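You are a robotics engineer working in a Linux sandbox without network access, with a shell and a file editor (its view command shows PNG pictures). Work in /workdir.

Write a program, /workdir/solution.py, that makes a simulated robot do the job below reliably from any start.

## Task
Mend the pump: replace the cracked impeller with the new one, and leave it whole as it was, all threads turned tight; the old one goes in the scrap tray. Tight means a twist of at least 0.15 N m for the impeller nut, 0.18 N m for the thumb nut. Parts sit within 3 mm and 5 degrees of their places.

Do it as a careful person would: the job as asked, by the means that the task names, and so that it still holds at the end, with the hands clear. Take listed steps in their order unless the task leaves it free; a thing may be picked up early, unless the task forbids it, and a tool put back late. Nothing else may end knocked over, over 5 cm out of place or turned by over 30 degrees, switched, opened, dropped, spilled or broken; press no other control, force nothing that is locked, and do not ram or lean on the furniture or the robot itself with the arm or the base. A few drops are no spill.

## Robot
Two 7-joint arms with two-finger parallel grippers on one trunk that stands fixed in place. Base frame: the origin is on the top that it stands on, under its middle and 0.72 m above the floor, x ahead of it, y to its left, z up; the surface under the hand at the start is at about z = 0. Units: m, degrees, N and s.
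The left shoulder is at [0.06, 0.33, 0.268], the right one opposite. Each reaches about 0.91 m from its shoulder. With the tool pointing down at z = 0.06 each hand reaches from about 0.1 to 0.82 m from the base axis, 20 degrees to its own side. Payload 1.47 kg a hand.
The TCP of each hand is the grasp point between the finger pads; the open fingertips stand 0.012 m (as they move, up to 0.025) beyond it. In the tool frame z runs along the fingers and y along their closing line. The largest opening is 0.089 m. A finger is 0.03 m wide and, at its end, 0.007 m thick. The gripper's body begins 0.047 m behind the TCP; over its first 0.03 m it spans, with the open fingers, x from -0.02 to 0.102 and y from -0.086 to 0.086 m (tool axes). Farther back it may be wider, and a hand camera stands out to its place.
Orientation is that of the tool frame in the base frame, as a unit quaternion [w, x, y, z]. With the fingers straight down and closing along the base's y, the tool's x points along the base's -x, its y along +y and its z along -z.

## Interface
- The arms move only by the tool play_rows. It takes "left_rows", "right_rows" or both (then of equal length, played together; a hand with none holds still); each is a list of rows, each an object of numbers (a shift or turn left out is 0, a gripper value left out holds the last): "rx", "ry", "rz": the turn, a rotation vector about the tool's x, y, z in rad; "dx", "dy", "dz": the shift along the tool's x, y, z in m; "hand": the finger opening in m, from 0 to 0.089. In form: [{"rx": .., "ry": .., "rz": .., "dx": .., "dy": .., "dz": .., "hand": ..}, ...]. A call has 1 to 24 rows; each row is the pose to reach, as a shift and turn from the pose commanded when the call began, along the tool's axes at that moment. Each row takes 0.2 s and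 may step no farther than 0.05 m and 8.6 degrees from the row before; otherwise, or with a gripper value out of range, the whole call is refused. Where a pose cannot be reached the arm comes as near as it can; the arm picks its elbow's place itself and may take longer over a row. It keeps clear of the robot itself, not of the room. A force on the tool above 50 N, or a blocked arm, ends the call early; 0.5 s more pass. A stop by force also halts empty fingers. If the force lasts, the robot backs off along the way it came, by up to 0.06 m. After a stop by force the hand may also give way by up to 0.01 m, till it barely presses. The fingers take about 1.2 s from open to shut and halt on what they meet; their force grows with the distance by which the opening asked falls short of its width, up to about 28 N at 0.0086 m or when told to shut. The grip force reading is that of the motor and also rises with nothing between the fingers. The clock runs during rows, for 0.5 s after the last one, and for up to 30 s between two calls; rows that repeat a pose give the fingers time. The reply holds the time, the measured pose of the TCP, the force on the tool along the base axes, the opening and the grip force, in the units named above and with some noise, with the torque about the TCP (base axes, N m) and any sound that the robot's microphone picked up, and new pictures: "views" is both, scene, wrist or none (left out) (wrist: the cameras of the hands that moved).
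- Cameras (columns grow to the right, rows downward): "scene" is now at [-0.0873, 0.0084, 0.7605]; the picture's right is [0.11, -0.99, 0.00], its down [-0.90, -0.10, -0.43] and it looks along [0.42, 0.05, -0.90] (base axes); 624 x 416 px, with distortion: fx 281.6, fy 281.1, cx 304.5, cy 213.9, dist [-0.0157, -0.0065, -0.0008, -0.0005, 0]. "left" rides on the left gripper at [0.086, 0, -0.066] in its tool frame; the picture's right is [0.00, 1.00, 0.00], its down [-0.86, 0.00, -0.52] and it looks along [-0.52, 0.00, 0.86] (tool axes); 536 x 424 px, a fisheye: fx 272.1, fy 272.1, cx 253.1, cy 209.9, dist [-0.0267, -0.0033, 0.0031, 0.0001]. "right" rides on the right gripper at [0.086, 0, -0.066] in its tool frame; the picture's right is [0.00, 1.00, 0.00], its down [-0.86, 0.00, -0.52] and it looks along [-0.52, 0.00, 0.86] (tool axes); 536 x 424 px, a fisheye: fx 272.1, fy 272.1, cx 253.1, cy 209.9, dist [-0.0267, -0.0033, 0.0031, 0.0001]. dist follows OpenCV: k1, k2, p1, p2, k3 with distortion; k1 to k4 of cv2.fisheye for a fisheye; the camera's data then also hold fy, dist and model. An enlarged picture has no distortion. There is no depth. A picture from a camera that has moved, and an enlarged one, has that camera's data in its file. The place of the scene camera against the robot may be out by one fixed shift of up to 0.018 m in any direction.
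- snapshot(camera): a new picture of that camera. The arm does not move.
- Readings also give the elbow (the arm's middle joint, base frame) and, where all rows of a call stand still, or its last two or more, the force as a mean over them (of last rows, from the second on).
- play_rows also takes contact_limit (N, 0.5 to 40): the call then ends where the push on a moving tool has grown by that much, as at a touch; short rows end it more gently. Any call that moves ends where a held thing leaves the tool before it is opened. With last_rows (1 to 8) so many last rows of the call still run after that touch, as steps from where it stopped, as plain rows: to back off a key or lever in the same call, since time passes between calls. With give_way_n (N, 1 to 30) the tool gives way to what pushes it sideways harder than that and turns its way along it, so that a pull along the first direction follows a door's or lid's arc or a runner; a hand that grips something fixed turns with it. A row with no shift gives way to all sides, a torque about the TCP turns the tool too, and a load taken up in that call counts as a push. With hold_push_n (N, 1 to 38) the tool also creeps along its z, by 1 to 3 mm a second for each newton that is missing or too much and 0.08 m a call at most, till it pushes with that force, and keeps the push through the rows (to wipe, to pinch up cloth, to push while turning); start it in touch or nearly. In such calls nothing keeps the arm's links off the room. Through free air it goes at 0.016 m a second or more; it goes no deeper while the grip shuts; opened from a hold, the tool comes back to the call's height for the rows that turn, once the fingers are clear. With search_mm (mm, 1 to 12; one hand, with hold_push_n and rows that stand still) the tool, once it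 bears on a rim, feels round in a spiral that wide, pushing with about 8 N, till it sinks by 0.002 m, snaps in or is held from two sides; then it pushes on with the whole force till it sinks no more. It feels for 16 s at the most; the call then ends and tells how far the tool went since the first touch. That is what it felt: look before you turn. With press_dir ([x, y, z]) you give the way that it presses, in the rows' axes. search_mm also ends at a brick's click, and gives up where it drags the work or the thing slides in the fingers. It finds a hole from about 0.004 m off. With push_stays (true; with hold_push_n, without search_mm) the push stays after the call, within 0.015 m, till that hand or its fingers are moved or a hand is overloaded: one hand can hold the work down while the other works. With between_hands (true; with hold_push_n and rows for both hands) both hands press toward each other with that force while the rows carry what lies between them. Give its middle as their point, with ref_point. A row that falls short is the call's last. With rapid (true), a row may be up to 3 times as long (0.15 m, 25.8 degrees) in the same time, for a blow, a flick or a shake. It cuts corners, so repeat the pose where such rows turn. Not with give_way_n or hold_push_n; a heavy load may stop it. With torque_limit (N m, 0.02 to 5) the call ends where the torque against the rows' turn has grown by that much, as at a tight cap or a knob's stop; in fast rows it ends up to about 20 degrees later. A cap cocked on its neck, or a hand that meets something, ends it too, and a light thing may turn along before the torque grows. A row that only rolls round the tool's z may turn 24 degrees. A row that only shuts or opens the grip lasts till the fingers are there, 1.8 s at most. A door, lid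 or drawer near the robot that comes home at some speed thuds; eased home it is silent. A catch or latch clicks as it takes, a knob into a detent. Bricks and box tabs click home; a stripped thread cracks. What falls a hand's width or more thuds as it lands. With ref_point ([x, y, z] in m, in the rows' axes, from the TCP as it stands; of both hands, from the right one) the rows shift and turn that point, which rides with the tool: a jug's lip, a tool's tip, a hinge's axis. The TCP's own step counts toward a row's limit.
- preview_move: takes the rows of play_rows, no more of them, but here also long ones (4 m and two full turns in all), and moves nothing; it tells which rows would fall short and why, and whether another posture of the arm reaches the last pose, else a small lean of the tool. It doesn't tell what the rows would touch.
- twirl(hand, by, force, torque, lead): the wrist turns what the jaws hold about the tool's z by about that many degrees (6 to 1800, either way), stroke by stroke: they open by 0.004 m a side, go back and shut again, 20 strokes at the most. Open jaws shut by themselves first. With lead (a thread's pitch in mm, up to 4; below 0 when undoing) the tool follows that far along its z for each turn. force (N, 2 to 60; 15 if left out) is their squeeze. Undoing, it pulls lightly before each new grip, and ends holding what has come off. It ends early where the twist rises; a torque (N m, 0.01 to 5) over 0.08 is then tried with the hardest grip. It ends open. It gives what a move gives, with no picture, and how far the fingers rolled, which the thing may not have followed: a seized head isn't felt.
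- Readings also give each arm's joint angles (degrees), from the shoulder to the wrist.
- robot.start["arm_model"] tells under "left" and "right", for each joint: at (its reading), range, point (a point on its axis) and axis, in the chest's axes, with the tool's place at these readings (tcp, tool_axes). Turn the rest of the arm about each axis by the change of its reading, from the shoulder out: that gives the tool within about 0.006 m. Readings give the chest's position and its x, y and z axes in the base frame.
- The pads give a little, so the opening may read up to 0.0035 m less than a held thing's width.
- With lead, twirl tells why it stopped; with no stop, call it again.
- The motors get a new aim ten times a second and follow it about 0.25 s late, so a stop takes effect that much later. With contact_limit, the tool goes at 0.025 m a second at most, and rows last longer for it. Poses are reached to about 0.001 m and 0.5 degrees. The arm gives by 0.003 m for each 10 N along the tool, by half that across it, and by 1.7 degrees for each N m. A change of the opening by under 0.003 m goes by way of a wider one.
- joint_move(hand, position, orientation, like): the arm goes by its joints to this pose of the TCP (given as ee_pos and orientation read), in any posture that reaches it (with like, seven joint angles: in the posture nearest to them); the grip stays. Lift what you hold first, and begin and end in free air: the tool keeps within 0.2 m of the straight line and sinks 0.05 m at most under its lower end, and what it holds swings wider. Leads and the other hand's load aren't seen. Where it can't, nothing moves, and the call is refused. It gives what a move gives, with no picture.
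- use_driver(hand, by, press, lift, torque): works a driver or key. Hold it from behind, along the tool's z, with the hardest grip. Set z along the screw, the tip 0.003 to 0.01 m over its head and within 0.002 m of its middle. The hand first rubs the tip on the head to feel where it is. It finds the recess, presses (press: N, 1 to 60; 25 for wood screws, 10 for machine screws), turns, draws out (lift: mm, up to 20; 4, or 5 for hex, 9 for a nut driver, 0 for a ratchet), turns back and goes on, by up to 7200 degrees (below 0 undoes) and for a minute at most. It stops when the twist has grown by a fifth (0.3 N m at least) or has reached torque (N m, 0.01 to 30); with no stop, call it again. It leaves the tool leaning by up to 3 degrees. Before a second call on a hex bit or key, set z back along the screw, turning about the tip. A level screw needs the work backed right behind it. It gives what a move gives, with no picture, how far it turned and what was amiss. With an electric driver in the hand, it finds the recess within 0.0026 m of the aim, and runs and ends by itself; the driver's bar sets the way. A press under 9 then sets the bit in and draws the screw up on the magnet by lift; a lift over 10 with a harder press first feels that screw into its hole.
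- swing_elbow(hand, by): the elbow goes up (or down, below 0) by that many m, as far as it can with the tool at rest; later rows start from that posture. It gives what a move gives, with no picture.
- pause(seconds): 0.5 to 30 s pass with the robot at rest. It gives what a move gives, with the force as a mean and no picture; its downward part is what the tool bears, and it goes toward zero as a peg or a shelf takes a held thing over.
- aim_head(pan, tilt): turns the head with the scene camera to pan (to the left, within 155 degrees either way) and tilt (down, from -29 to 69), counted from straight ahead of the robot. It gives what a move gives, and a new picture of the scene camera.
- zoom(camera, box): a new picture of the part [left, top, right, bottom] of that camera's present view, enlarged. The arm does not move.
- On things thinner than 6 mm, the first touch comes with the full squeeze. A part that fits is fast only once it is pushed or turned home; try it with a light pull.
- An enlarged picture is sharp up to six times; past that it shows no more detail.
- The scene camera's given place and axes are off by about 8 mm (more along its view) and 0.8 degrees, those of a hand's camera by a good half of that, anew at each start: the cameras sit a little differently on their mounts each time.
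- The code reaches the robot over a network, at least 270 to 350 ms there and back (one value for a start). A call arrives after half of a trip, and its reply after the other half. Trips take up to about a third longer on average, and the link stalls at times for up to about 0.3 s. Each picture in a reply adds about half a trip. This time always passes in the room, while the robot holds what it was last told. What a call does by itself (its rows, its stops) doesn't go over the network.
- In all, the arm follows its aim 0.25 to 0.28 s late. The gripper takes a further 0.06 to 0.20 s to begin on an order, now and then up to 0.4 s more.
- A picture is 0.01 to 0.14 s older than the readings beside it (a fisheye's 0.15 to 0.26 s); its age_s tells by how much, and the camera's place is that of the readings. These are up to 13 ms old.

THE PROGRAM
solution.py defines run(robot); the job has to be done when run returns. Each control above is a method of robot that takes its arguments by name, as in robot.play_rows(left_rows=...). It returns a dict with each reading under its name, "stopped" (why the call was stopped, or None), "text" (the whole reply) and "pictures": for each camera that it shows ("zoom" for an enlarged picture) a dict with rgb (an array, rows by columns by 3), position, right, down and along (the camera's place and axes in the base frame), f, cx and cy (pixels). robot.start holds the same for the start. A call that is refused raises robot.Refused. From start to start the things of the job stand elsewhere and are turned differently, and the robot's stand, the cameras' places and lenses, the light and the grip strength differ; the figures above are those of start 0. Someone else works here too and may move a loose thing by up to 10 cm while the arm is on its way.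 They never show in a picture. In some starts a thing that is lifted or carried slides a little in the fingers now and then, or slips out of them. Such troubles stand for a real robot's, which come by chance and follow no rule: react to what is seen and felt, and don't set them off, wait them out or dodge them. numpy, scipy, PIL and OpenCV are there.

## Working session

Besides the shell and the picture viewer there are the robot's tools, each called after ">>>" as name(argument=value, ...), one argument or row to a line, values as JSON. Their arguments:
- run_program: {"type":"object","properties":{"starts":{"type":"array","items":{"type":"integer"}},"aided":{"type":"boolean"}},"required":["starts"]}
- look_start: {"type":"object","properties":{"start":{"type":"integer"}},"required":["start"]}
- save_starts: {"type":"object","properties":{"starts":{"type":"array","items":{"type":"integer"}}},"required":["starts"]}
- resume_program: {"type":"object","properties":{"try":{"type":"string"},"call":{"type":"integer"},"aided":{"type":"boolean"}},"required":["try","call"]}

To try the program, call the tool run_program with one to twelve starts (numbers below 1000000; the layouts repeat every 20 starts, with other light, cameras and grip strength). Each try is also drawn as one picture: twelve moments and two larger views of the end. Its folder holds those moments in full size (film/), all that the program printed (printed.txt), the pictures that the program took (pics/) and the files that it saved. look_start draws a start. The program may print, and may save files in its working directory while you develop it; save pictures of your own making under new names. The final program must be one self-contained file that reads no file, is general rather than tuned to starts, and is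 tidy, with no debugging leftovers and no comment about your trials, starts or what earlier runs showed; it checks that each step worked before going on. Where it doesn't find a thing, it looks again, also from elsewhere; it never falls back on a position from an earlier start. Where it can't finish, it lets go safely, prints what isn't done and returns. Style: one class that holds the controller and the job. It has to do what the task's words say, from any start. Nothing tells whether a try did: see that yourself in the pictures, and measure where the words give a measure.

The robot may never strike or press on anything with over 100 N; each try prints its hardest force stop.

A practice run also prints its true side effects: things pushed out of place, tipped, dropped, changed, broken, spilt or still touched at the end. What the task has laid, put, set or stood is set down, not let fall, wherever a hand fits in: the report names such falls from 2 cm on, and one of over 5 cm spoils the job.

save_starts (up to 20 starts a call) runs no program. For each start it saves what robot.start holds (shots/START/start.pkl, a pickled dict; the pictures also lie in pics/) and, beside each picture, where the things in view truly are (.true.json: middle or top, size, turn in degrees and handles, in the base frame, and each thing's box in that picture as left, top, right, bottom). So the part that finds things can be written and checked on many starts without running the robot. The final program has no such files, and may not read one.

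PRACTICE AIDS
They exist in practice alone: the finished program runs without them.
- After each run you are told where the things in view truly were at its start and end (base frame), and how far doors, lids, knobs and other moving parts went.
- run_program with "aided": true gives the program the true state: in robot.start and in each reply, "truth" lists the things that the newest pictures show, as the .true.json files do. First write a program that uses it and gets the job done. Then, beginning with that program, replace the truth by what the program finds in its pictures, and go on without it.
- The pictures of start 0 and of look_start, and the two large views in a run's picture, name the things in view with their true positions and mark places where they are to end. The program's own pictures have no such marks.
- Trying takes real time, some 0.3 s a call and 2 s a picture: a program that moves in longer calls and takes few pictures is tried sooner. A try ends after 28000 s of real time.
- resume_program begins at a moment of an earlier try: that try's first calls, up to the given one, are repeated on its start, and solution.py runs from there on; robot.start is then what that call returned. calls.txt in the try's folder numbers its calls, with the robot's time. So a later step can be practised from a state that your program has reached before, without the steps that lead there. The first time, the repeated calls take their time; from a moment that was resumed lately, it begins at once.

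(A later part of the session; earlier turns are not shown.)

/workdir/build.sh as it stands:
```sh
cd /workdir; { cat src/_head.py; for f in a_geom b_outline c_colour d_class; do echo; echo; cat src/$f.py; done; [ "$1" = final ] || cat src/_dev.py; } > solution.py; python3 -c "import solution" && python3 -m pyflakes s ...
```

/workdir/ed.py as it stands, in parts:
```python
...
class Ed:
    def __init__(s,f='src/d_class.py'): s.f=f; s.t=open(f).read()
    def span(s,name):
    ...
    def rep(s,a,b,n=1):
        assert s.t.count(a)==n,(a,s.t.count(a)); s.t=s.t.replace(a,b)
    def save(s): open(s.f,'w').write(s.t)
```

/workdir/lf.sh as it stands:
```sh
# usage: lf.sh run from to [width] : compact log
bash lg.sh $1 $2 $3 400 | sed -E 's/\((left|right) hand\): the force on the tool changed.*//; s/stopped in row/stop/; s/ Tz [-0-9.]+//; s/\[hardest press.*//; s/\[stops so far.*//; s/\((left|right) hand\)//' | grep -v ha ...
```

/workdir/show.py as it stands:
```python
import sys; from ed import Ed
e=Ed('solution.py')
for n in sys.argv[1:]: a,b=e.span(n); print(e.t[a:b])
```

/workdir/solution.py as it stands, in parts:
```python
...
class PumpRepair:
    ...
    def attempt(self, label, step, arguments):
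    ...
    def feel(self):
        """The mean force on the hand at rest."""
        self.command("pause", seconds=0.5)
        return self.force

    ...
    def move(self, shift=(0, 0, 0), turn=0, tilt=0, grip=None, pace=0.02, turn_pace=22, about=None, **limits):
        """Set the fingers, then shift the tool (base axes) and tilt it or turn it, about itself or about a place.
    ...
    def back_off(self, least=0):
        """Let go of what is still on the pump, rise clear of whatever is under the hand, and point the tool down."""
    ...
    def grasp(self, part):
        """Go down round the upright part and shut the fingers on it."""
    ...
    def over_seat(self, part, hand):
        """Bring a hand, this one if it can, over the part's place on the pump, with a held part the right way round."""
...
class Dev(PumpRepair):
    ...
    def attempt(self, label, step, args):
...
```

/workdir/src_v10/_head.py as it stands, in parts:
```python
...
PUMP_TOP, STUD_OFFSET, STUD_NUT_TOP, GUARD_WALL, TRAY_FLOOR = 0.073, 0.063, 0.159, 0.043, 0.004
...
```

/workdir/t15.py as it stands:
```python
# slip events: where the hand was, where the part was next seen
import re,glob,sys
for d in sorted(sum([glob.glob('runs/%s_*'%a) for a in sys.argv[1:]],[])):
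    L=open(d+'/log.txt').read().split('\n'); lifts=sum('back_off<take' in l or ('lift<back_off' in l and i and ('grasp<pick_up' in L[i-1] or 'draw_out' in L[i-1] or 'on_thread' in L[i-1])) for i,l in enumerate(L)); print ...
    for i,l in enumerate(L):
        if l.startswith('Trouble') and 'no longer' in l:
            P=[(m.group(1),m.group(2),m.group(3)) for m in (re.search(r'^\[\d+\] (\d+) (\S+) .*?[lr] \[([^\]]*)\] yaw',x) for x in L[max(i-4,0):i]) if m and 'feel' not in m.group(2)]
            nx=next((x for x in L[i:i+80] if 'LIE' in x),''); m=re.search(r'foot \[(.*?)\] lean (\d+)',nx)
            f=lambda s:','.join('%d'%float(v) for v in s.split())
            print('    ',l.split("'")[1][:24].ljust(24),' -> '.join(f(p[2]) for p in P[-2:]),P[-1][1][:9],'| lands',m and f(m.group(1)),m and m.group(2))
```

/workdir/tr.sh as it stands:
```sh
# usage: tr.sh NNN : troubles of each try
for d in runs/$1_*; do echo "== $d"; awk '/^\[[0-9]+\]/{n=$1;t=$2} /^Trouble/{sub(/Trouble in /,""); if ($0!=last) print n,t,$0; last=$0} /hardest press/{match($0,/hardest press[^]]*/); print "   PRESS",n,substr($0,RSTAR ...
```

>>> run_program(
  starts=[612,613,614,615,616,617,618,619,633,635,637,639],
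)

```text
start 612: the program ran to its end; ended at 870 s after 348 calls; force stops 0; side effects: none; picture: runs/033_start612/film.png
truly, at the start (base frame, m): new impeller middle [0.244, -0.166, 0.015], turned -138.0 degrees; impeller guard middle [0.24, 0.113, 0.117], turned -135.0 degrees; impeller nut middle [0.24, 0.113, 0.12], turned -135.0 degrees; thumb nut middle [0.285, 0.158, 0.149], turned -135.0 degrees; thumb nut middle [0.196, 0.069, 0.149], turned -135.0 degrees; cracked impeller middle [0.239, 0.111, 0.095], turned -135.0 degrees; pump scrap top [0.52, 0.371, 0.004], turned -135.0 degrees; scrap tray middle [0.52, 0.371, 0.015], turned -135.0 degrees
truly, at the end (base frame, m): new impeller middle [0.239, 0.111, 0.095], turned -135.0 degrees; impeller guard middle [0.241, 0.113, 0.116], turned -135.0 degrees; impeller nut middle [0.24, 0.113, 0.12], turned -120.0 degrees; thumb nut middle [0.285, 0.158, 0.149], turned -163.0 degrees; thumb nut middle [0.196, 0.069, 0.149], turned 96.0 degrees; cracked impeller middle [0.527, 0.37, 0.019], turned 5.0 degrees; pump scrap top [0.52, 0.371, 0.004], turned -135.0 degrees
The pump is mended. troubles 0

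start 613: the program ran to its end; ended at 905 s after 376 calls; force stops 0; side effects: none; picture: runs/033_start613/film.png
truly, at the start (base frame, m): new impeller middle [0.177, -0.036, 0.015], turned -21.0 degrees; impeller guard middle [0.19, 0.15, 0.117], turned -90.0 degrees; impeller nut middle [0.19, 0.15, 0.12], turned -90.0 degrees; thumb nut middle [0.19, 0.213, 0.149], turned -90.0 degrees; thumb nut middle [0.19, 0.087, 0.149], turned -90.0 degrees; cracked impeller middle [0.19, 0.147, 0.095], turned -90.0 degrees; pump scrap top [0.205, 0.53, 0.004], turned -90.0 degrees; leaflet middle [0.471, 0.455, 0.133], turned -75.0 degrees; scrap tray middle [0.205, 0.53, 0.015], turned -90.0 degrees
truly, at the end (base frame, m): new impeller middle [0.192, 0.152, 0.095], turned 31.0 degrees; impeller guard middle [0.191, 0.15, 0.116], turned -90.0 degrees; impeller nut middle [0.19, 0.15, 0.12], turned -56.0 degrees; thumb nut middle [0.19, 0.213, 0.149], turned 75.0 degrees; thumb nut middle [0.19, 0.087, 0.149], turned -138.0 degrees; cracked impeller middle [0.204, 0.532, 0.019], turned 55.0 degrees; pump scrap top [0.205, 0.53, 0.004], turned -90.0 degrees
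The pump is mended. troubles 0

start 614: the program ran to its end; ended at 1093 s after 461 calls; force stops 0; side effects: none; picture: runs/033_start614/film.png
truly, at the start (base frame, m): new impeller middle [0.023, -0.112, 0.015], turned -54.0 degrees; impeller guard middle [0.17, 0.042, 0.117], turned -135.0 degrees; impeller nut middle [0.17, 0.042, 0.12], turned -135.0 degrees; thumb nut middle [0.214, 0.087, 0.149], turned -135.0 degrees; thumb nut middle [0.125, -0.002, 0.149], turned -135.0 degrees; cracked impeller middle [0.168, 0.041, 0.095], turned -135.0 degrees; pump scrap top [0.449, 0.301, 0.004], turned -135.0 degrees; scrap tray middle [0.449, 0.301, 0.015], turned -135.0 degrees; leaflet middle [0.616, 0.093, 0.133], turned -141.0 degrees
truly, at the end (base frame, m): new impeller middle [0.169, 0.045, 0.095], turned 105.0 degrees; impeller guard middle [0.17, 0.042, 0.116], turned -135.0 degrees; impeller nut middle [0.17, 0.042, 0.12], turned 112.0 degrees; thumb nut middle [0.214, 0.087, 0.149], turned -163.0 degrees; thumb nut middle [0.125, -0.002, 0.149], turned -67.0 degrees; cracked impeller middle [0.455, 0.3, 0.019], turned -4.0 degrees; pump scrap top [0.449, 0.301, 0.004], turned -135.0 degrees
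The pump is mended. troubles 3

start 615: the program ran to its end; ended at 945 s after 376 calls; force stops 0; side effects: none; picture: runs/033_start615/film.png
truly, at the start (base frame, m): new impeller middle [0.121, -0.04, 0.015], turned 117.0 degrees; impeller guard middle [0.219, -0.205, 0.117], turned 135.0 degrees; impeller nut middle [0.219, -0.205, 0.12], turned 135.0 degrees; thumb nut middle [0.264, -0.25, 0.149], turned 135.0 degrees; thumb nut middle [0.175, -0.161, 0.149], turned 135.0 degrees; cracked impeller middle [0.217, -0.203, 0.095], turned 135.0 degrees; pump scrap top [0.477, -0.484, 0.004], turned 135.0 degrees; scrap tray middle [0.477, -0.484, 0.015], turned 135.0 degrees; leaflet middle [0.223, -0.627, 0.133], turned 131.0 degrees
truly, at the end (base frame, m): new impeller middle [0.222, -0.204, 0.095], turned 16.0 degrees; impeller guard middle [0.219, -0.206, 0.116], turned 135.0 degrees; impeller nut middle [0.219, -0.205, 0.12], turned 144.0 degrees; thumb nut middle [0.264, -0.25, 0.149], turned 33.0 degrees; thumb nut middle [0.175, -0.161, 0.149], turned -8.0 degrees; cracked impeller middle [0.476, -0.484, 0.019], turned 39.0 degrees; pump scrap top [0.477, -0.484, 0.004], turned 135.0 degrees
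The pump is mended. troubles 0

start 616: the program ran to its end; ended at 1283 s after 557 calls; force stops 0; side effects: none; picture: runs/033_start616/film.png
truly, at the start (base frame, m): new impeller middle [0.27, 0.284, 0.015], turned 9.0 degrees; impeller guard middle [0.17, 0.113, 0.117], turned -135.0 degrees; impeller nut middle [0.17, 0.113, 0.12], turned -135.0 degrees; thumb nut middle [0.214, 0.158, 0.149], turned -135.0 degrees; thumb nut middle [0.125, 0.069, 0.149], turned -135.0 degrees; cracked impeller middle [0.168, 0.111, 0.095], turned -135.0 degrees; pump scrap top [0.449, 0.371, 0.004], turned -135.0 degrees; leaflet middle [0.488, 0.09, 0.133], turned -148.0 degrees; scrap tray middle [0.449, 0.371, 0.015], turned -135.0 degrees
truly, at the end (base frame, m): new impeller middle [0.172, 0.113, 0.095], turned -14.0 degrees; impeller guard middle [0.17, 0.114, 0.116], turned -135.0 degrees; impeller nut middle [0.17, 0.113, 0.12], turned 153.0 degrees; thumb nut middle [0.214, 0.158, 0.149], turned 110.0 degrees; thumb nut middle [0.125, 0.069, 0.149], turned -162.0 degrees; cracked impeller middle [0.451, 0.37, 0.019], turned 6.0 degrees; pump scrap top [0.449, 0.371, 0.004], turned -135.0 degrees
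The pump is mended. troubles 3

start 617: the program ran to its end; ended at 975 s after 416 calls; force stops 0; side effects: none; picture: runs/033_start617/film.png
truly, at the start (base frame, m): new impeller middle [0.11, -0.111, 0.015], turned 57.0 degrees; impeller guard middle [0.134, 0.078, 0.117], turned -135.0 degrees; impeller nut middle [0.134, 0.078, 0.12], turned -135.0 degrees; thumb nut middle [0.179, 0.122, 0.149], turned -135.0 degrees; thumb nut middle [0.09, 0.033, 0.149], turned -135.0 degrees; cracked impeller middle [0.133, 0.076, 0.095], turned -135.0 degrees; pump scrap top [0.414, 0.336, 0.004], turned -135.0 degrees; leaflet middle [0.572, 0.17, 0.133], turned -143.0 degrees; scrap tray middle [0.414, 0.336, 0.015], turned -135.0 degrees
truly, at the end (base frame, m): new impeller middle [0.133, 0.08, 0.095], turned 105.0 degrees; impeller guard middle [0.133, 0.078, 0.116], turned -135.0 degrees; impeller nut middle [0.134, 0.078, 0.12], turned 85.0 degrees; thumb nut middle [0.179, 0.122, 0.149], turned 162.0 degrees; thumb nut middle [0.09, 0.033, 0.149], turned -119.0 degrees; cracked impeller middle [0.409, 0.334, 0.019], turned -180.0 degrees; pump scrap top [0.414, 0.336, 0.004], turned -135.0 degrees
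The pump is mended. troubles 0

start 618: the program ran to its end; ended at 901 s after 362 calls; force stops 0; side effects: none; picture: runs/033_start618/film.png
truly, at the start (base frame, m): new impeller middle [0.105, -0.037, 0.015], turned -141.0 degrees; impeller guard middle [0.17, 0.113, 0.117], turned -135.0 degrees; impeller nut middle [0.17, 0.113, 0.12], turned -135.0 degrees; thumb nut middle [0.214, 0.158, 0.149], turned -135.0 degrees; thumb nut middle [0.125, 0.069, 0.149], turned -135.0 degrees; cracked impeller middle [0.168, 0.111, 0.095], turned -135.0 degrees; pump scrap top [0.449, 0.371, 0.004], turned -135.0 degrees; leaflet middle [0.518, 0.034, 0.133], turned -140.0 degrees; scrap tray middle [0.449, 0.371, 0.015], turned -135.0 degrees
truly, at the end (base frame, m): new impeller middle [0.172, 0.112, 0.095], turned -16.0 degrees; impeller guard middle [0.17, 0.113, 0.116], turned -135.0 degrees; impeller nut middle [0.17, 0.113, 0.12], turned 95.0 degrees; thumb nut middle [0.214, 0.158, 0.149], turned 70.0 degrees; thumb nut middle [0.125, 0.069, 0.149], turned 86.0 degrees; cracked impeller middle [0.454, 0.379, 0.019], turned 8.0 degrees; pump scrap top [0.449, 0.371, 0.004], turned -135.0 degrees
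The pump is mended. troubles 0

start 619: the program ran to its end; ended at 1084 s after 464 calls; force stops 0; side effects: none; picture: runs/033_start619/film.png
truly, at the start (base frame, m): new impeller middle [0.229, -0.014, 0.015], turned -152.0 degrees; impeller guard middle [0.24, 0.2, 0.117], turned -90.0 degrees; impeller nut middle [0.24, 0.2, 0.12], turned -90.0 degrees; thumb nut middle [0.24, 0.263, 0.149], turned -90.0 degrees; thumb nut middle [0.24, 0.137, 0.149], turned -90.0 degrees; cracked impeller middle [0.24, 0.197, 0.095], turned -90.0 degrees; pump scrap top [0.255, 0.58, 0.004], turned -90.0 degrees; leaflet middle [0.503, 0.447, 0.133], turned -110.0 degrees; scrap tray middle [0.255, 0.58, 0.015], turned -90.0 degrees
truly, at the end (base frame, m): new impeller middle [0.24, 0.198, 0.095], turned -90.0 degrees; impeller guard middle [0.24, 0.201, 0.116], turned -90.0 degrees; impeller nut middle [0.24, 0.2, 0.12], turned -100.0 degrees; thumb nut middle [0.24, 0.263, 0.149], turned 158.0 degrees; thumb nut middle [0.24, 0.137, 0.149], turned -68.0 degrees; cracked impeller middle [0.255, 0.588, 0.019], turned 53.0 degrees; pump scrap top [0.255, 0.58, 0.004], turned -90.0 degrees
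The pump is mended. troubles 2

start 633: the program ran to its end; ended at 1496 s after 668 calls; force stops 0; side effects: none; picture: runs/033_start633/film.png
truly, at the start (base frame, m): new impeller middle [0.177, -0.036, 0.015], turned -21.0 degrees; impeller guard middle [0.19, 0.15, 0.117], turned -90.0 degrees; impeller nut middle [0.19, 0.15, 0.12], turned -90.0 degrees; thumb nut middle [0.19, 0.213, 0.149], turned -90.0 degrees; thumb nut middle [0.19, 0.087, 0.149], turned -90.0 degrees; cracked impeller middle [0.19, 0.147, 0.095], turned -90.0 degrees; pump scrap top [0.205, 0.53, 0.004], turned -90.0 degrees; leaflet middle [0.471, 0.455, 0.133], turned -75.0 degrees; scrap tray middle [0.205, 0.53, 0.015], turned -90.0 degrees
truly, at the end (base frame, m): new impeller middle [0.192, 0.151, 0.095], turned 31.0 degrees; impeller guard middle [0.191, 0.151, 0.116], turned 90.0 degrees; impeller nut middle [0.19, 0.15, 0.12], turned 172.0 degrees; thumb nut middle [0.19, 0.213, 0.149], turned -67.0 degrees; thumb nut middle [0.19, 0.087, 0.149], turned -140.0 degrees; cracked impeller middle [0.203, 0.526, 0.019], turned 54.0 degrees
The pump is mended. troubles 9

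start 635: the program ran to its end; ended at 953 s after 373 calls; force stops 0; side effects: none; picture: runs/033_start635/film.png
truly, at the start (base frame, m): new impeller middle [0.121, -0.04, 0.015], turned 117.0 degrees; impeller guard middle [0.219, -0.205, 0.117], turned 135.0 degrees; impeller nut middle [0.219, -0.205, 0.12], turned 135.0 degrees; thumb nut middle [0.264, -0.25, 0.149], turned 135.0 degrees; thumb nut middle [0.175, -0.161, 0.149], turned 135.0 degrees; cracked impeller middle [0.217, -0.203, 0.095], turned 135.0 degrees; pump scrap top [0.477, -0.484, 0.004], turned 135.0 degrees; leaflet middle [0.223, -0.627, 0.133], turned 131.0 degrees; scrap tray middle [0.477, -0.484, 0.015], turned 135.0 degrees
truly, at the end (base frame, m): new impeller middle [0.221, -0.204, 0.095], turned 14.0 degrees; impeller guard middle [0.219, -0.205, 0.116], turned 135.0 degrees; impeller nut middle [0.219, -0.205, 0.12], turned 144.0 degrees; thumb nut middle [0.264, -0.25, 0.149], turned 42.0 degrees; thumb nut middle [0.175, -0.161, 0.149], turned 8.0 degrees; cracked impeller middle [0.479, -0.482, 0.019], turned 100.0 degrees; pump scrap top [0.477, -0.484, 0.004], turned 135.0 degrees
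The pump is mended. troubles 0

start 637: the program ran to its end; ended at 949 s after 409 calls; force stops 0; side effects: none; picture: runs/033_start637/film.png
truly, at the start (base frame, m): new impeller middle [0.11, -0.111, 0.015], turned 57.0 degrees; impeller guard middle [0.134, 0.078, 0.117], turned -135.0 degrees; impeller nut middle [0.134, 0.078, 0.12], turned -135.0 degrees; thumb nut middle [0.179, 0.122, 0.149], turned -135.0 degrees; thumb nut middle [0.09, 0.033, 0.149], turned -135.0 degrees; cracked impeller middle [0.133, 0.076, 0.095], turned -135.0 degrees; pump scrap top [0.414, 0.336, 0.004], turned -135.0 degrees; scrap tray middle [0.414, 0.336, 0.015], turned -135.0 degrees; leaflet middle [0.572, 0.17, 0.133], turned -143.0 degrees
truly, at the end (base frame, m): new impeller middle [0.134, 0.08, 0.095], turned 104.0 degrees; impeller guard middle [0.134, 0.078, 0.116], turned -135.0 degrees; impeller nut middle [0.134, 0.078, 0.12], turned 83.0 degrees; thumb nut middle [0.179, 0.122, 0.149], turned 163.0 degrees; thumb nut middle [0.09, 0.033, 0.149], turned -121.0 degrees; cracked impeller middle [0.404, 0.34, 0.019], turned -178.0 degrees; pump scrap top [0.414, 0.336, 0.004], turned -135.0 degrees
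The pump is mended. troubles 0

start 639: the program ran to its end; ended at 876 s after 356 calls; force stops 0; side effects: none; picture: runs/033_start639/film.png
truly, at the start (base frame, m): new impeller middle [0.229, -0.014, 0.015], turned -152.0 degrees; impeller guard middle [0.24, 0.2, 0.117], turned -90.0 degrees; impeller nut middle [0.24, 0.2, 0.12], turned -90.0 degrees; thumb nut middle [0.24, 0.263, 0.149], turned -90.0 degrees; thumb nut middle [0.24, 0.137, 0.149], turned -90.0 degrees; cracked impeller middle [0.24, 0.197, 0.095], turned -90.0 degrees; pump scrap top [0.255, 0.58, 0.004], turned -90.0 degrees; leaflet middle [0.503, 0.447, 0.133], turned -110.0 degrees; scrap tray middle [0.255, 0.58, 0.015], turned -90.0 degrees
truly, at the end (base frame, m): new impeller middle [0.24, 0.198, 0.095], turned -90.0 degrees; impeller guard middle [0.24, 0.201, 0.116], turned -90.0 degrees; impeller nut middle [0.24, 0.2, 0.12], turned 121.0 degrees; thumb nut middle [0.24, 0.263, 0.149], turned -72.0 degrees; thumb nut middle [0.24, 0.137, 0.149], turned 123.0 degrees; cracked impeller middle [0.252, 0.581, 0.019], turned 52.0 degrees; pump scrap top [0.255, 0.58, 0.004], turned -90.0 degrees
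The pump is mended. troubles 0
```

```bash
cd /workdir; cp -r src src_v11; for s in 614 616 619 633; do echo == $s; grep -B1 "^Trouble" runs/033_start$s/log.txt | grep -v "^--" | cut -c1-110 | sed -E 's/^(\[[0-9]+\] [0-9]+).*/\1/' | paste - -; done; python3 t15.py 033 | grep -v lifts
```

```text
== 614
[76] 175	Trouble in 'take off the near thumb nut': the near thumb nut is no longer between the fingers
[101] 221	Trouble in 'take off the near thumb nut': the fingers met something on their way to the near thumb nut
[134] 283	Trouble in 'take off the near thumb nut': the near thumb nut is no longer between the fingers
== 616
[280] 683	Trouble in 'fit the near thumb nut': the near thumb nut is no longer between the fingers
[306] 730	Trouble in 'fit the near thumb nut': the near thumb nut is no longer between the fingers
[363] 836	Trouble in 'fit the near thumb nut': the near thumb nut is no longer between the fingers
== 619
[284] 667	Trouble in 'fit the near thumb nut': the near thumb nut is no longer between the fingers
[408] 946	Trouble in 'fit the far thumb nut': the far thumb nut is no longer between the fingers
== 633
[124] 292	Trouble in 'take off the far thumb nut': the far thumb nut is no longer between the fingers
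[248] 563	Trouble in 'fit the impeller nut': the fingers did not close on the impeller nut
[311] 713	Trouble in 'fit the guard': the guard is no longer between the fingers
[329] 750	Trouble in 'fit the guard': the fingers met something on their way to the guard
[401] 901	Trouble in 'fit the guard': the fingers met something on their way to the guard
[427] 942	Trouble in 'fit the guard': the fingers met something on their way to the guard
[451] 986	Trouble in 'fit the guard': the fingers met something on their way to the guard
[473] 1028	Trouble in 'fit the guard': the fingers met something on their way to the guard
[527] 1142	Trouble in 'fit the guard': the guard is no longer between the fingers
     take off the near thumb  220,-109,117 -> 219,-110,51 move<lift | lands 170,-65,19 179
     take off the near thumb  193,-103,160 -> 248,-80,133 joint_mov | lands 295,-147,14 91
     fit the near thumb nut   179,-47,118 -> 179,-47,167 joint_mov | lands 174,-51,0 0
     fit the near thumb nut   173,-52,116 -> 173,-51,161 joint_mov | lands 171,-49,14 91
     fit the near thumb nut   171,-62,116 -> 171,-59,159 joint_mov | lands 125,-51,19 179
     fit the near thumb nut   341,71,117 -> 342,72,117 joint_mov | lands 287,27,19 179
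     fit the far thumb nut    379,150,247 -> 325,205,245 joint_mov | lands 360,172,0 0
     take off the far thumb n 339,190,116 -> 340,190,117 move<lift | lands 340,194,0 0
     fit the guard            361,90,182 -> 361,90,254 joint_mov | lands 331,161,72 120
     fit the guard            421,39,91 -> 421,39,90 move<lift | lands 456,-38,45 90
```

```bash
cd /workdir && sed -n '/^\[311\]/,/^\[560\]/p' runs/033_start633/log.txt | grep -E "LIE|Trouble|reach_for|lower .'contact_limit': 5|move<shut_on|FIT|lift<set_down" | sed -E "s/\{[^}]*rows': '([^']*)'\}/\1/; s/ Tz [-0-9.]+//; s/ q \[.*//; s/stopped.*/stop/; s/ +/ /g" | cut -c1-150; python3 show.py askew_grips | head -24
```

```text
Trouble in 'fit the guard': the guard is no longer between the fingers
 LIE 2 guard 5 foot [331.1 161. 72.7] lean 120 head 179 q 0.91 []
[328] 745 move<reach_for<rescue 2 g0.03 [ 0. -0. 0. -0.] r [315.3 203.6 172.6] yaw 171 F [-0.3, 0.2, 0.3] gap 29.8 
[329] 750 move<lift<lower 21 gNone [ 0. 0. 105. -0.] r [314.5 205.4 73.6] yaw 171 F [0.0, -0.2, 0.4] gap 29.8 stop
Trouble in 'fit the guard': the fingers met something on their way to the guard
 LIE 3 thumb nut 4 foot [339.8 195.8 0.1] lean 1 head 6 q 0.95 []
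[365] 833 move<reach_for<rescue 2 g0.045 [ 0. -0. 0. -0.] r [343.2 203.6 110.3] yaw 71 F [0.4, -0.4, 0.6] gap 44.3 
[366] 837 move<lift<lower 17 gNone [ 0. 0. 82. -0.] r [343.6 202.6 27.6] yaw 71 F [-0.3, 0.8, 0.2] gap 44.3 
[369] 841 move<shut_on<rescue 1 g0 [ 0. 0. 0. -0.] r [343.1 204.7 28.5] yaw 71 F [0.2, -0.8, 0.1] gap 28.2 
[377] 858 move<lift<set_down 4 g0.0462 [ 0. 0. -60. -0.] r [439.5 108.3 88.2] yaw -11 F [0.0, -0.9, -0.5] gap 46.0 
 FIT 31 thumb nut at [432.5 111.6 -0.1] d [-7.5 1.6 -0.1] [-70.2 -0.5 -0.1] q 0.97
 FIT 32 thumb nut at [432.6 111.6 -0.4] d [ 0. -0.1 -0.4] [-70.2 -0.8 -1.3] q 0.94
 LIE 4 guard 5 foot [333.5 145.5 67.8] lean 113 head -174 q 0.90 []
[400] 898 move<reach_for<rescue 2 g0.041999999999999996 [ 0. -0. 0. -0.] r [262.6 138. 153.9] yaw 5 F [-1.1, 0.3, -0.3] gap 42.1 
[401] 901 move<lift<lower 21 gNone [ 0. 0. 105. -0.] r [261.5 137.9 107.4] yaw 5 F [0.6, 0.0, 0.2] gap 42.1 stop
Trouble in 'fit the guard': the fingers met something on their way to the guard
 FIT 33 thumb nut at [432.6 111.7 0.7] d [0.1 0.1 0.7] [-70.2 -0.6 -0.2] q 0.88
 LIE 5 guard 5 foot [332.3 144.3 73.3] lean 122 head -175 q 0.91 []
[426] 939 move<reach_for<rescue 2 g0.03 [ 0. 0. 0. -0.] r [314.1 99.1 172.6] yaw -175 F [0.7, -0.4, -0.1] gap 29.9 
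[427] 942 move<lift<lower 21 gNone [ 0. 0. 105. -0.] r [314.2 100.2 131.4] yaw -175 F [0.6, -1.1, 2.3] gap 29.9 stop
Trouble in 'fit the guard': the fingers met something on their way to the guard
 FIT 34 thumb nut at [432.8 111.7 0.7] d [ 0.6 -0.2 0.7] [-70.2 -0.4 -0.3] q 0.88
 LIE 6 guard 5 foot [331.9 149.6 73.9] lean 123 head -179 q 0.91 []
[450] 983 move<reach_for<rescue 2 g0.03 [ 0. -0. 0. -0.] r [316. 106.6 172.9] yaw -172 F [0.1, -0.6, 0.2] gap 30.3 
[451] 986 move<lift<lower 21 gNone [ 0. 0. 105. -0.] r [316.5 105.9 125.8] yaw -172 F [0.7, 0.0, 1.8] gap 30.3 stop
Trouble in 'fit the guard': the fingers met something on their way to the guard
 FIT 35 thumb nut at [432.7 111.7 0.7] d [ 0.3 -0.1 0.7] [-70.2 -0.5 -0.1] q 0.87
 LIE 7 guard 5 foot [332.8 158.8 75.5] lean 126 head -175 q 0.92 []
[472] 1026 move<reach_for<rescue 2 g0.03 [-0. -0. 0. -0.] r [318.4 114.3 173.1] yaw -171 F [-1.1, -0.2, 0.4] gap 29.9 
[473] 1028 move<lift<lower 21 gNone [ 0. 0. 105. -0.] r [318.8 114.3 131.8] yaw -171 F [0.5, 0.4, 2.5] gap 29.9 stop
Trouble in 'fit the guard': the fingers met something on their way to the guard
 FIT 36 thumb nut at [432.6 111.8 -0.7] d [ 0.3 -0.1 -0.7] [-70.2 -0.6 -1.1] q 0.94
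 LIE 8 guard 5 foot [333.2 167.3 76.6] lean 128 head -177 q 0.92 []
[494] 1065 move<reach_for<rescue 2 g0.03 [-0. -0. 0. -0.] r [321.2 124.2 173.6] yaw -168 F [0.6, -0.6, 0.1] gap 30.2 
[495] 1070 move<lift<lower 21 gNone [ 0. 0. 105. -0.] r [322.3 124. 68. ] yaw -168 F [-0.2, -0.1, -0.6] gap 30.2 
[496] 1072 move<shut_on<rescue 1 g0 [ 0. 0. 0. -0.] r [322.1 124. 68.8] yaw -168 F [0.0, -0.4, 0.8] gap 7.8 
[505] 1096 move<lift<set_down 4 g0.0255 [ 56.4 0. -20.5 -0. ] r [433.4 -61.2 126.1] yaw 115 F [-0.4, -0.6, -0.7] gap 25.8
 LIE 9 guard 5 foot [458.4 -40.8 45.8] lean 91 head 116 q 0.93 []
[521] 1129 move<reach_for<rescue 2 g0.041999999999999996 [ 0. 0. 0. -0.] r [420.3 38.8 165.4] yaw 115 F [0.1, 0.2, -0.7] gap 42.0 
[522] 1134 move<lift<lower 21 gNone [ 0. 0. 105. -0.] r [418.4 39.3 60. ] yaw 115 F [0.2, -0.4, 0.6] gap 42.0 
[524] 1137 move<shut_on<rescue 1 g0 [ 0. 0. 0. -0.] r [420.5 38.9 59.7] yaw 115 F [-0.6, -0.1, 0.4] gap 24.2 
Trouble in 'fit the guard': the guard is no longer between the fingers
 LIE 10 guard 5 foot [456.4 -38.4 45.2] lean 90 head 120 q 0.95 []
[542] 1172 move<reach_for<rescue 2 g0.041999999999999996 [-0. -0. 0. -0.] r [412.6 37.9 165.9] yaw 121 F [0.2, 0.1, -0.1] gap 41.9 
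[543] 1178 move<lift<lower 21 gNone [ 0. 0. 105. -0.] r [412. 38. 60.5] yaw 121 F [0.0, -0.2, -0.6] gap 41.9 
[544] 1179 move<shut_on<rescue 1 g0 [ 0. 0. 0. -0.] r [412. 38. 60.4] yaw 121 F [-0.7, -0.5, 0.4] gap 25.1 
[550] 1194 move<lift<set_down 4 g0.0431 [ 56.4 0. -20.5 -0. ] r [420.1 -30. 161.3] yaw 115 F [-0.6, -0.2, -0.7] gap 43.2
    def askew_grips(self, part, foot, axis):
        """Ways to grip a part that lies askew, the best first: the pose, the hand's tilt and the fingers' opening."""
        lean = lean_of(axis)
        along, above, sides, opening, leeway = part.depth - 0.016, 0.016, [0], part.width + 0.018, 90
        if part.shape == "impeller" and lean > 60:
            along, above, opening = 0.0095, 0.005, WIDEST
        elif part is self.guard and lean > 120:
            along, above, sides, opening, leeway = 0.026, 0.008, [GUARD_WALL, -GUARD_WALL], 0.03, 25
        elif part is self.guard and lean > 40:
            along, leeway = 0.088, 12
        middle = foot + along * axis + [0, 0, above]
        middle[2] = max(middle[2], 0.028 + PUMP_TOP * (foot[2] + part.height / 2 * axis[2] > PUMP_TOP))
        ways = np.array(list(itertools.product(self.wrist_yaw(middle) + np.arange(-WRIST_LIMIT, WRIST_LIMIT + 1, 3),
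                                               np.linspace(-0.009, 0.009, 5), sides, (0, 0.006))))
        aside = np.abs(wrap(ways[:, 0] - heading_of(axis))) * (15 < lean < 165)
        across = np.minimum(aside, 180 - aside)
        poses = np.array([[*(middle + turned([0, 0, way[0]]) @ way[1:]), way[0]] for way in ways])
        costs = 1e-5 * aside + 5e-5 * across + (across > leeway) + 0.3 * np.hypot(ways[:, 1], ways[:, 3])
        for spot in self.bad_spots:
            costs += 0.006 * (np.abs(poses - spot) < [0.006, 0.006, 0.01, 8]).all(1)
        grips = []
        for tilt in LEANS_AWAY:
            leaning = poses - [0, 0, 1e-4 * tilt, 0]
            leaning[:, :2] -= 1.5e-4 * tilt * unit(poses[:, 3]).T
```

```bash
cd /workdir && python3 - <<'E'
from ed import Ed
e=Ed('src/d_class.py')
e.rep("""        elif part is self.guard and lean > 120:
            along, above, sides, opening, leeway = 0.026, 0.008, [GUARD_WALL, -GUARD_WALL], 0.03, 25
""","""        elif part is self.guard and lean > 108:
            # It is taken by its wall, no farther in than a finger gets past the upper rim.
            along = np.interp(lean, (108, 148), (-0.008, 0.026))
            above, sides, opening, leeway = 0.008, [GUARD_WALL, -GUARD_WALL], 0.03, 25
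""")
e.save()
E
bash build.sh
```

```text
1682 solution.py
```

>>> run_program(
  starts=[700,702,704,706,707,708,710,713,714,715,717,718],
)

```text
start 700: the program ran to its end; ended at 976 s after 399 calls; force stops 0; side effects: none; picture: runs/034_start700/film.png
truly, at the start (base frame, m): new impeller middle [0.121, -0.054, 0.015], turned 145.0 degrees; impeller guard middle [0.17, 0.113, 0.117], turned -135.0 degrees; impeller nut middle [0.17, 0.113, 0.12], turned -135.0 degrees; thumb nut middle [0.214, 0.158, 0.149], turned -135.0 degrees; thumb nut middle [0.125, 0.069, 0.149], turned -135.0 degrees; cracked impeller middle [0.168, 0.111, 0.095], turned -135.0 degrees; pump scrap top [0.449, 0.371, 0.004], turned -135.0 degrees; leaflet middle [0.497, 0.053, 0.133], turned -139.0 degrees; scrap tray middle [0.449, 0.371, 0.015], turned -135.0 degrees
truly, at the end (base frame, m): new impeller middle [0.168, 0.112, 0.095], turned -137.0 degrees; impeller guard middle [0.169, 0.113, 0.116], turned -135.0 degrees; impeller nut middle [0.17, 0.113, 0.12], turned 85.0 degrees; thumb nut middle [0.214, 0.158, 0.149], turned 86.0 degrees; thumb nut middle [0.125, 0.069, 0.149], turned -80.0 degrees; cracked impeller middle [0.452, 0.374, 0.019], turned 7.0 degrees; pump scrap top [0.449, 0.371, 0.004], turned -135.0 degrees
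The pump is mended. troubles 1

start 702: the program ran to its end; ended at 827 s after 342 calls; force stops 0; side effects: none; picture: runs/034_start702/film.png
truly, at the start (base frame, m): new impeller middle [0.246, -0.156, 0.015], turned 35.0 degrees; impeller guard middle [0.24, 0.113, 0.117], turned -135.0 degrees; impeller nut middle [0.24, 0.113, 0.12], turned -135.0 degrees; thumb nut middle [0.285, 0.158, 0.149], turned -135.0 degrees; thumb nut middle [0.196, 0.069, 0.149], turned -135.0 degrees; cracked impeller middle [0.239, 0.111, 0.095], turned -135.0 degrees; pump scrap top [0.52, 0.371, 0.004], turned -135.0 degrees; scrap tray middle [0.52, 0.371, 0.015], turned -135.0 degrees
truly, at the end (base frame, m): new impeller middle [0.24, 0.115, 0.095], turned 105.0 degrees; impeller guard middle [0.24, 0.113, 0.116], turned -135.0 degrees; impeller nut middle [0.24, 0.113, 0.12], turned 90.0 degrees; thumb nut middle [0.285, 0.158, 0.149], turned 94.0 degrees; thumb nut middle [0.196, 0.069, 0.149], turned 85.0 degrees; cracked impeller middle [0.524, 0.372, 0.019], turned 5.0 degrees; pump scrap top [0.52, 0.371, 0.004], turned -135.0 degrees
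The pump is mended. troubles 0

start 704: the program ran to its end; ended at 967 s after 402 calls; force stops 0; side effects: none; picture: runs/034_start704/film.png
truly, at the start (base frame, m): new impeller middle [0.19, -0.071, 0.015], turned -165.0 degrees; impeller guard middle [0.24, 0.184, 0.117], turned -135.0 degrees; impeller nut middle [0.24, 0.184, 0.12], turned -135.0 degrees; thumb nut middle [0.285, 0.228, 0.149], turned -135.0 degrees; thumb nut middle [0.196, 0.139, 0.149], turned -135.0 degrees; cracked impeller middle [0.239, 0.182, 0.095], turned -135.0 degrees; pump scrap top [0.52, 0.442, 0.004], turned -135.0 degrees; leaflet middle [0.591, 0.145, 0.133], turned -137.0 degrees
truly, at the end (base frame, m): new impeller middle [0.239, 0.182, 0.095], turned -136.0 degrees; impeller guard middle [0.241, 0.183, 0.116], turned -135.0 degrees; impeller nut middle [0.24, 0.184, 0.12], turned 106.0 degrees; thumb nut middle [0.285, 0.228, 0.149], turned -96.0 degrees; thumb nut middle [0.196, 0.139, 0.149], turned 52.0 degrees; cracked impeller middle [0.518, 0.44, 0.019], turned -166.0 degrees; pump scrap top [0.52, 0.442, 0.004], turned -135.0 degrees
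The pump is mended. troubles 1

start 706: the program ran to its end; ended at 859 s after 347 calls; force stops 0; side effects: none; picture: runs/034_start706/film.png
truly, at the start (base frame, m): new impeller middle [0.069, 0.087, 0.015], turned -98.0 degrees; impeller guard middle [0.24, 0.113, 0.117], turned -135.0 degrees; impeller nut middle [0.24, 0.113, 0.12], turned -135.0 degrees; thumb nut middle [0.285, 0.158, 0.149], turned -135.0 degrees; thumb nut middle [0.196, 0.069, 0.149], turned -135.0 degrees; cracked impeller middle [0.239, 0.111, 0.095], turned -135.0 degrees; pump scrap top [0.52, 0.371, 0.004], turned -135.0 degrees; scrap tray middle [0.52, 0.371, 0.015], turned -135.0 degrees
truly, at the end (base frame, m): new impeller middle [0.238, 0.112, 0.095], turned -135.0 degrees; impeller guard middle [0.241, 0.114, 0.116], turned -135.0 degrees; impeller nut middle [0.24, 0.113, 0.12], turned 91.0 degrees; thumb nut middle [0.285, 0.158, 0.149], turned 93.0 degrees; thumb nut middle [0.196, 0.069, 0.149], turned 90.0 degrees; cracked impeller middle [0.522, 0.378, 0.019], turned 6.0 degrees; pump scrap top [0.52, 0.371, 0.004], turned -135.0 degrees
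The pump is mended. troubles 0

start 707: the program ran to its end; ended at 910 s after 359 calls; force stops 0; side effects: none; picture: runs/034_start707/film.png
truly, at the start (base frame, m): new impeller middle [0.22, -0.13, 0.015], turned -46.0 degrees; impeller guard middle [0.205, 0.148, 0.117], turned -135.0 degrees; impeller nut middle [0.205, 0.148, 0.12], turned -135.0 degrees; thumb nut middle [0.25, 0.193, 0.149], turned -135.0 degrees; thumb nut middle [0.161, 0.104, 0.149], turned -135.0 degrees; cracked impeller middle [0.203, 0.147, 0.095], turned -135.0 degrees; pump scrap top [0.484, 0.407, 0.004], turned -135.0 degrees; leaflet middle [0.564, 0.222, 0.133], turned -133.0 degrees
truly, at the end (base frame, m): new impeller middle [0.207, 0.147, 0.095], turned -15.0 degrees; impeller guard middle [0.205, 0.148, 0.116], turned -135.0 degrees; impeller nut middle [0.205, 0.148, 0.12], turned 87.0 degrees; thumb nut middle [0.25, 0.193, 0.149], turned -63.0 degrees; thumb nut middle [0.161, 0.104, 0.149], turned 76.0 degrees; cracked impeller middle [0.489, 0.41, 0.019], turned 40.0 degrees; pump scrap top [0.484, 0.407, 0.004], turned -135.0 degrees
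The pump is mended. troubles 0

start 708: the program ran to its end; ended at 1000 s after 405 calls; force stops 0; side effects: none; picture: runs/034_start708/film.png
truly, at the start (base frame, m): new impeller middle [0.174, -0.038, 0.015], turned 56.0 degrees; impeller guard middle [0.205, 0.148, 0.117], turned -135.0 degrees; impeller nut middle [0.205, 0.148, 0.12], turned -135.0 degrees; thumb nut middle [0.25, 0.193, 0.149], turned -135.0 degrees; thumb nut middle [0.161, 0.104, 0.149], turned -135.0 degrees; cracked impeller middle [0.203, 0.147, 0.095], turned -135.0 degrees; pump scrap top [0.484, 0.407, 0.004], turned -135.0 degrees; leaflet middle [0.553, 0.152, 0.133], turned -135.0 degrees; scrap tray middle [0.484, 0.407, 0.015], turned -135.0 degrees
truly, at the end (base frame, m): new impeller middle [0.207, 0.148, 0.095], turned -15.0 degrees; impeller guard middle [0.205, 0.147, 0.116], turned -135.0 degrees; impeller nut middle [0.205, 0.148, 0.12], turned 83.0 degrees; thumb nut middle [0.25, 0.193, 0.149], turned -146.0 degrees; thumb nut middle [0.161, 0.104, 0.149], turned -9.0 degrees; cracked impeller middle [0.488, 0.406, 0.019], turned 10.0 degrees; pump scrap top [0.484, 0.407, 0.004], turned -135.0 degrees
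The pump is mended. troubles 3

start 710: the program ran to its end; ended at 921 s after 376 calls; force stops 0; side effects: none; picture: runs/034_start710/film.png
truly, at the start (base frame, m): new impeller middle [0.214, -0.056, 0.015], turned -42.0 degrees; impeller guard middle [0.24, 0.2, 0.117], turned -90.0 degrees; impeller nut middle [0.24, 0.2, 0.12], turned -90.0 degrees; thumb nut middle [0.24, 0.263, 0.149], turned -90.0 degrees; thumb nut middle [0.24, 0.137, 0.149], turned -90.0 degrees; cracked impeller middle [0.24, 0.197, 0.095], turned -90.0 degrees; pump scrap top [0.255, 0.58, 0.004], turned -90.0 degrees; leaflet middle [0.502, 0.398, 0.133], turned -78.0 degrees
truly, at the end (base frame, m): new impeller middle [0.24, 0.198, 0.095], turned -92.0 degrees; impeller guard middle [0.24, 0.201, 0.116], turned -90.0 degrees; impeller nut middle [0.24, 0.2, 0.12], turned 145.0 degrees; thumb nut middle [0.24, 0.263, 0.149], turned 130.0 degrees; thumb nut middle [0.24, 0.137, 0.149], turned -129.0 degrees; cracked impeller middle [0.259, 0.583, 0.019], turned 52.0 degrees; pump scrap top [0.255, 0.58, 0.004], turned -90.0 degrees
The pump is mended. troubles 1

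start 713: the program ran to its end; ended at 936 s after 384 calls; force stops 0; side effects: none; picture: runs/034_start713/film.png
truly, at the start (base frame, m): new impeller middle [0.177, -0.036, 0.015], turned -21.0 degrees; impeller guard middle [0.19, 0.15, 0.117], turned -90.0 degrees; impeller nut middle [0.19, 0.15, 0.12], turned -90.0 degrees; thumb nut middle [0.19, 0.213, 0.149], turned -90.0 degrees; thumb nut middle [0.19, 0.087, 0.149], turned -90.0 degrees; cracked impeller middle [0.19, 0.147, 0.095], turned -90.0 degrees; pump scrap top [0.205, 0.53, 0.004], turned -90.0 degrees; leaflet middle [0.471, 0.455, 0.133], turned -75.0 degrees; scrap tray middle [0.205, 0.53, 0.015], turned -90.0 degrees
truly, at the end (base frame, m): new impeller middle [0.192, 0.151, 0.095], turned 31.0 degrees; impeller guard middle [0.19, 0.151, 0.116], turned -90.0 degrees; impeller nut middle [0.19, 0.15, 0.12], turned -52.0 degrees; thumb nut middle [0.19, 0.213, 0.149], turned 68.0 degrees; thumb nut middle [0.19, 0.087, 0.149], turned -142.0 degrees; cracked impeller middle [0.206, 0.535, 0.019], turned 55.0 degrees; pump scrap top [0.205, 0.53, 0.004], turned -90.0 degrees
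The pump is mended. troubles 0

start 714: the program ran to its end; ended at 895 s after 363 calls; force stops 0; side effects: none; picture: runs/034_start714/film.png
truly, at the start (base frame, m): new impeller middle [0.023, -0.112, 0.015], turned -54.0 degrees; impeller guard middle [0.17, 0.042, 0.117], turned -135.0 degrees; impeller nut middle [0.17, 0.042, 0.12], turned -135.0 degrees; thumb nut middle [0.214, 0.087, 0.149], turned -135.0 degrees; thumb nut middle [0.125, -0.002, 0.149], turned -135.0 degrees; cracked impeller middle [0.168, 0.041, 0.095], turned -135.0 degrees; pump scrap top [0.449, 0.301, 0.004], turned -135.0 degrees; scrap tray middle [0.449, 0.301, 0.015], turned -135.0 degrees; leaflet middle [0.616, 0.093, 0.133], turned -141.0 degrees
truly, at the end (base frame, m): new impeller middle [0.169, 0.045, 0.095], turned 104.0 degrees; impeller guard middle [0.17, 0.042, 0.116], turned -135.0 degrees; impeller nut middle [0.17, 0.042, 0.12], turned 163.0 degrees; thumb nut middle [0.214, 0.087, 0.149], turned -170.0 degrees; thumb nut middle [0.125, -0.002, 0.149], turned -19.0 degrees; cracked impeller middle [0.456, 0.306, 0.019], turned -4.0 degrees; pump scrap top [0.449, 0.301, 0.004], turned -135.0 degrees
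The pump is mended. troubles 0

start 715: the program ran to its end; ended at 993 s after 400 calls; force stops 0; side effects: none; picture: runs/034_start715/film.png
truly, at the start (base frame, m): new impeller middle [0.121, -0.04, 0.015], turned 117.0 degrees; impeller guard middle [0.219, -0.205, 0.117], turned 135.0 degrees; impeller nut middle [0.219, -0.205, 0.12], turned 135.0 degrees; thumb nut middle [0.264, -0.25, 0.149], turned 135.0 degrees; thumb nut middle [0.175, -0.161, 0.149], turned 135.0 degrees; cracked impeller middle [0.217, -0.203, 0.095], turned 135.0 degrees; pump scrap top [0.477, -0.484, 0.004], turned 135.0 degrees; leaflet middle [0.223, -0.627, 0.133], turned 131.0 degrees
truly, at the end (base frame, m): new impeller middle [0.222, -0.204, 0.095], turned 16.0 degrees; impeller guard middle [0.219, -0.206, 0.116], turned 135.0 degrees; impeller nut middle [0.219, -0.205, 0.12], turned 85.0 degrees; thumb nut middle [0.264, -0.25, 0.149], turned 33.0 degrees; thumb nut middle [0.175, -0.161, 0.149], turned 8.0 degrees; cracked impeller middle [0.478, -0.484, 0.019], turned 39.0 degrees; pump scrap top [0.477, -0.484, 0.004], turned 135.0 degrees
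The pump is mended. troubles 1

start 717: the program ran to its end; ended at 964 s after 404 calls; force stops 0; side effects: none; picture: runs/034_start717/film.png
truly, at the start (base frame, m): new impeller middle [0.11, -0.111, 0.015], turned 57.0 degrees; impeller guard middle [0.134, 0.078, 0.117], turned -135.0 degrees; impeller nut middle [0.134, 0.078, 0.12], turned -135.0 degrees; thumb nut middle [0.179, 0.122, 0.149], turned -135.0 degrees; thumb nut middle [0.09, 0.033, 0.149], turned -135.0 degrees; cracked impeller middle [0.133, 0.076, 0.095], turned -135.0 degrees; pump scrap top [0.414, 0.336, 0.004], turned -135.0 degrees; scrap tray middle [0.414, 0.336, 0.015], turned -135.0 degrees; leaflet middle [0.572, 0.17, 0.133], turned -143.0 degrees
truly, at the end (base frame, m): new impeller middle [0.134, 0.08, 0.095], turned 105.0 degrees; impeller guard middle [0.135, 0.078, 0.116], turned -135.0 degrees; impeller nut middle [0.134, 0.078, 0.12], turned 81.0 degrees; thumb nut middle [0.179, 0.122, 0.149], turned 171.0 degrees; thumb nut middle [0.09, 0.033, 0.149], turned -119.0 degrees; cracked impeller middle [0.407, 0.34, 0.019], turned -178.0 degrees; pump scrap top [0.414, 0.336, 0.004], turned -135.0 degrees
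The pump is mended. troubles 0

start 718: the program ran to its end; ended at 884 s after 358 calls; force stops 0; side effects: none; picture: runs/034_start718/film.png
truly, at the start (base frame, m): new impeller middle [0.105, -0.037, 0.015], turned -141.0 degrees; impeller guard middle [0.17, 0.113, 0.117], turned -135.0 degrees; impeller nut middle [0.17, 0.113, 0.12], turned -135.0 degrees; thumb nut middle [0.214, 0.158, 0.149], turned -135.0 degrees; thumb nut middle [0.125, 0.069, 0.149], turned -135.0 degrees; cracked impeller middle [0.168, 0.111, 0.095], turned -135.0 degrees; pump scrap top [0.449, 0.371, 0.004], turned -135.0 degrees; leaflet middle [0.518, 0.034, 0.133], turned -140.0 degrees; scrap tray middle [0.449, 0.371, 0.015], turned -135.0 degrees
truly, at the end (base frame, m): new impeller middle [0.172, 0.113, 0.095], turned -15.0 degrees; impeller guard middle [0.17, 0.113, 0.116], turned -135.0 degrees; impeller nut middle [0.17, 0.113, 0.12], turned 110.0 degrees; thumb nut middle [0.214, 0.158, 0.149], turned 70.0 degrees; thumb nut middle [0.125, 0.069, 0.149], turned -165.0 degrees; cracked impeller middle [0.457, 0.377, 0.019], turned 6.0 degrees; pump scrap top [0.449, 0.371, 0.004], turned -135.0 degrees
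The pump is mended. troubles 0
```

```bash
cd /workdir && cp -r src src_v12; bash tr.sh 034 | grep -B1 "^\[" | grep -v "^--"; cat > src/_exp5.py <<'E'

class Exp(Dev):
    def measure(self, nut):
        self.back_off(); self.over_seat(nut, self.worker); self.grasp(nut)
        self.feel(); t0 = self.reading[self.hand + '_ft_torque'][2]; out = []
        for k in range(9):
            self.move(turn=1.5, grip=0, turn_pace=1); out.append(round(self.reading[self.hand + '_ft_torque'][2] - t0, 2))
        print('UNDO', nut.name, out)
    def holds(self, nut, twist):
        self.back_off(); self.over_seat(nut, self.worker); self.grasp(nut); y = self.yaw
        s = self.move(turn=-30, grip=0, turn_pace=1.5, torque_limit=twist)
        print('ONWARD', nut.name, s, round(y - self.yaw, 1))
    def run(self):
        super().run()
        for nut in self.thumb_nuts: self.holds(nut, 0.18); self.measure(nut)
        for part in (*self.thumb_nuts, self.guard): self.attempt('again ' + part.name, self.remove, (part,))
        self.holds(self.cap_nut, 0.15); self.measure(self.cap_nut); self.back_off(); print('measured')
Dev = Exp
E
bash build.sh; cat src/_exp5.py >> solution.py; python3 -c "import solution"
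```

```text
== runs/034_start700
[202] 486 'fit the new impeller': the fingers did not close on the new impeller
== runs/034_start704
[314] 767 'fit the far thumb nut': the far thumb nut is no longer between the fingers
== runs/034_start708
[119] 282 'take off the guard': the guard is no longer between the fingers
[279] 675 'fit the guard': the guard is no longer between the fingers
[302] 718 'fit the guard': the guard sits badly in the fingers
== runs/034_start710
[227] 532 'fit the new impeller': the new impeller is not seen in its place on the pump
== runs/034_start715
[192] 467 'put the cracked impeller in the scrap tray': the cracked impeller is no longer between the fingers
1682 solution.py
```

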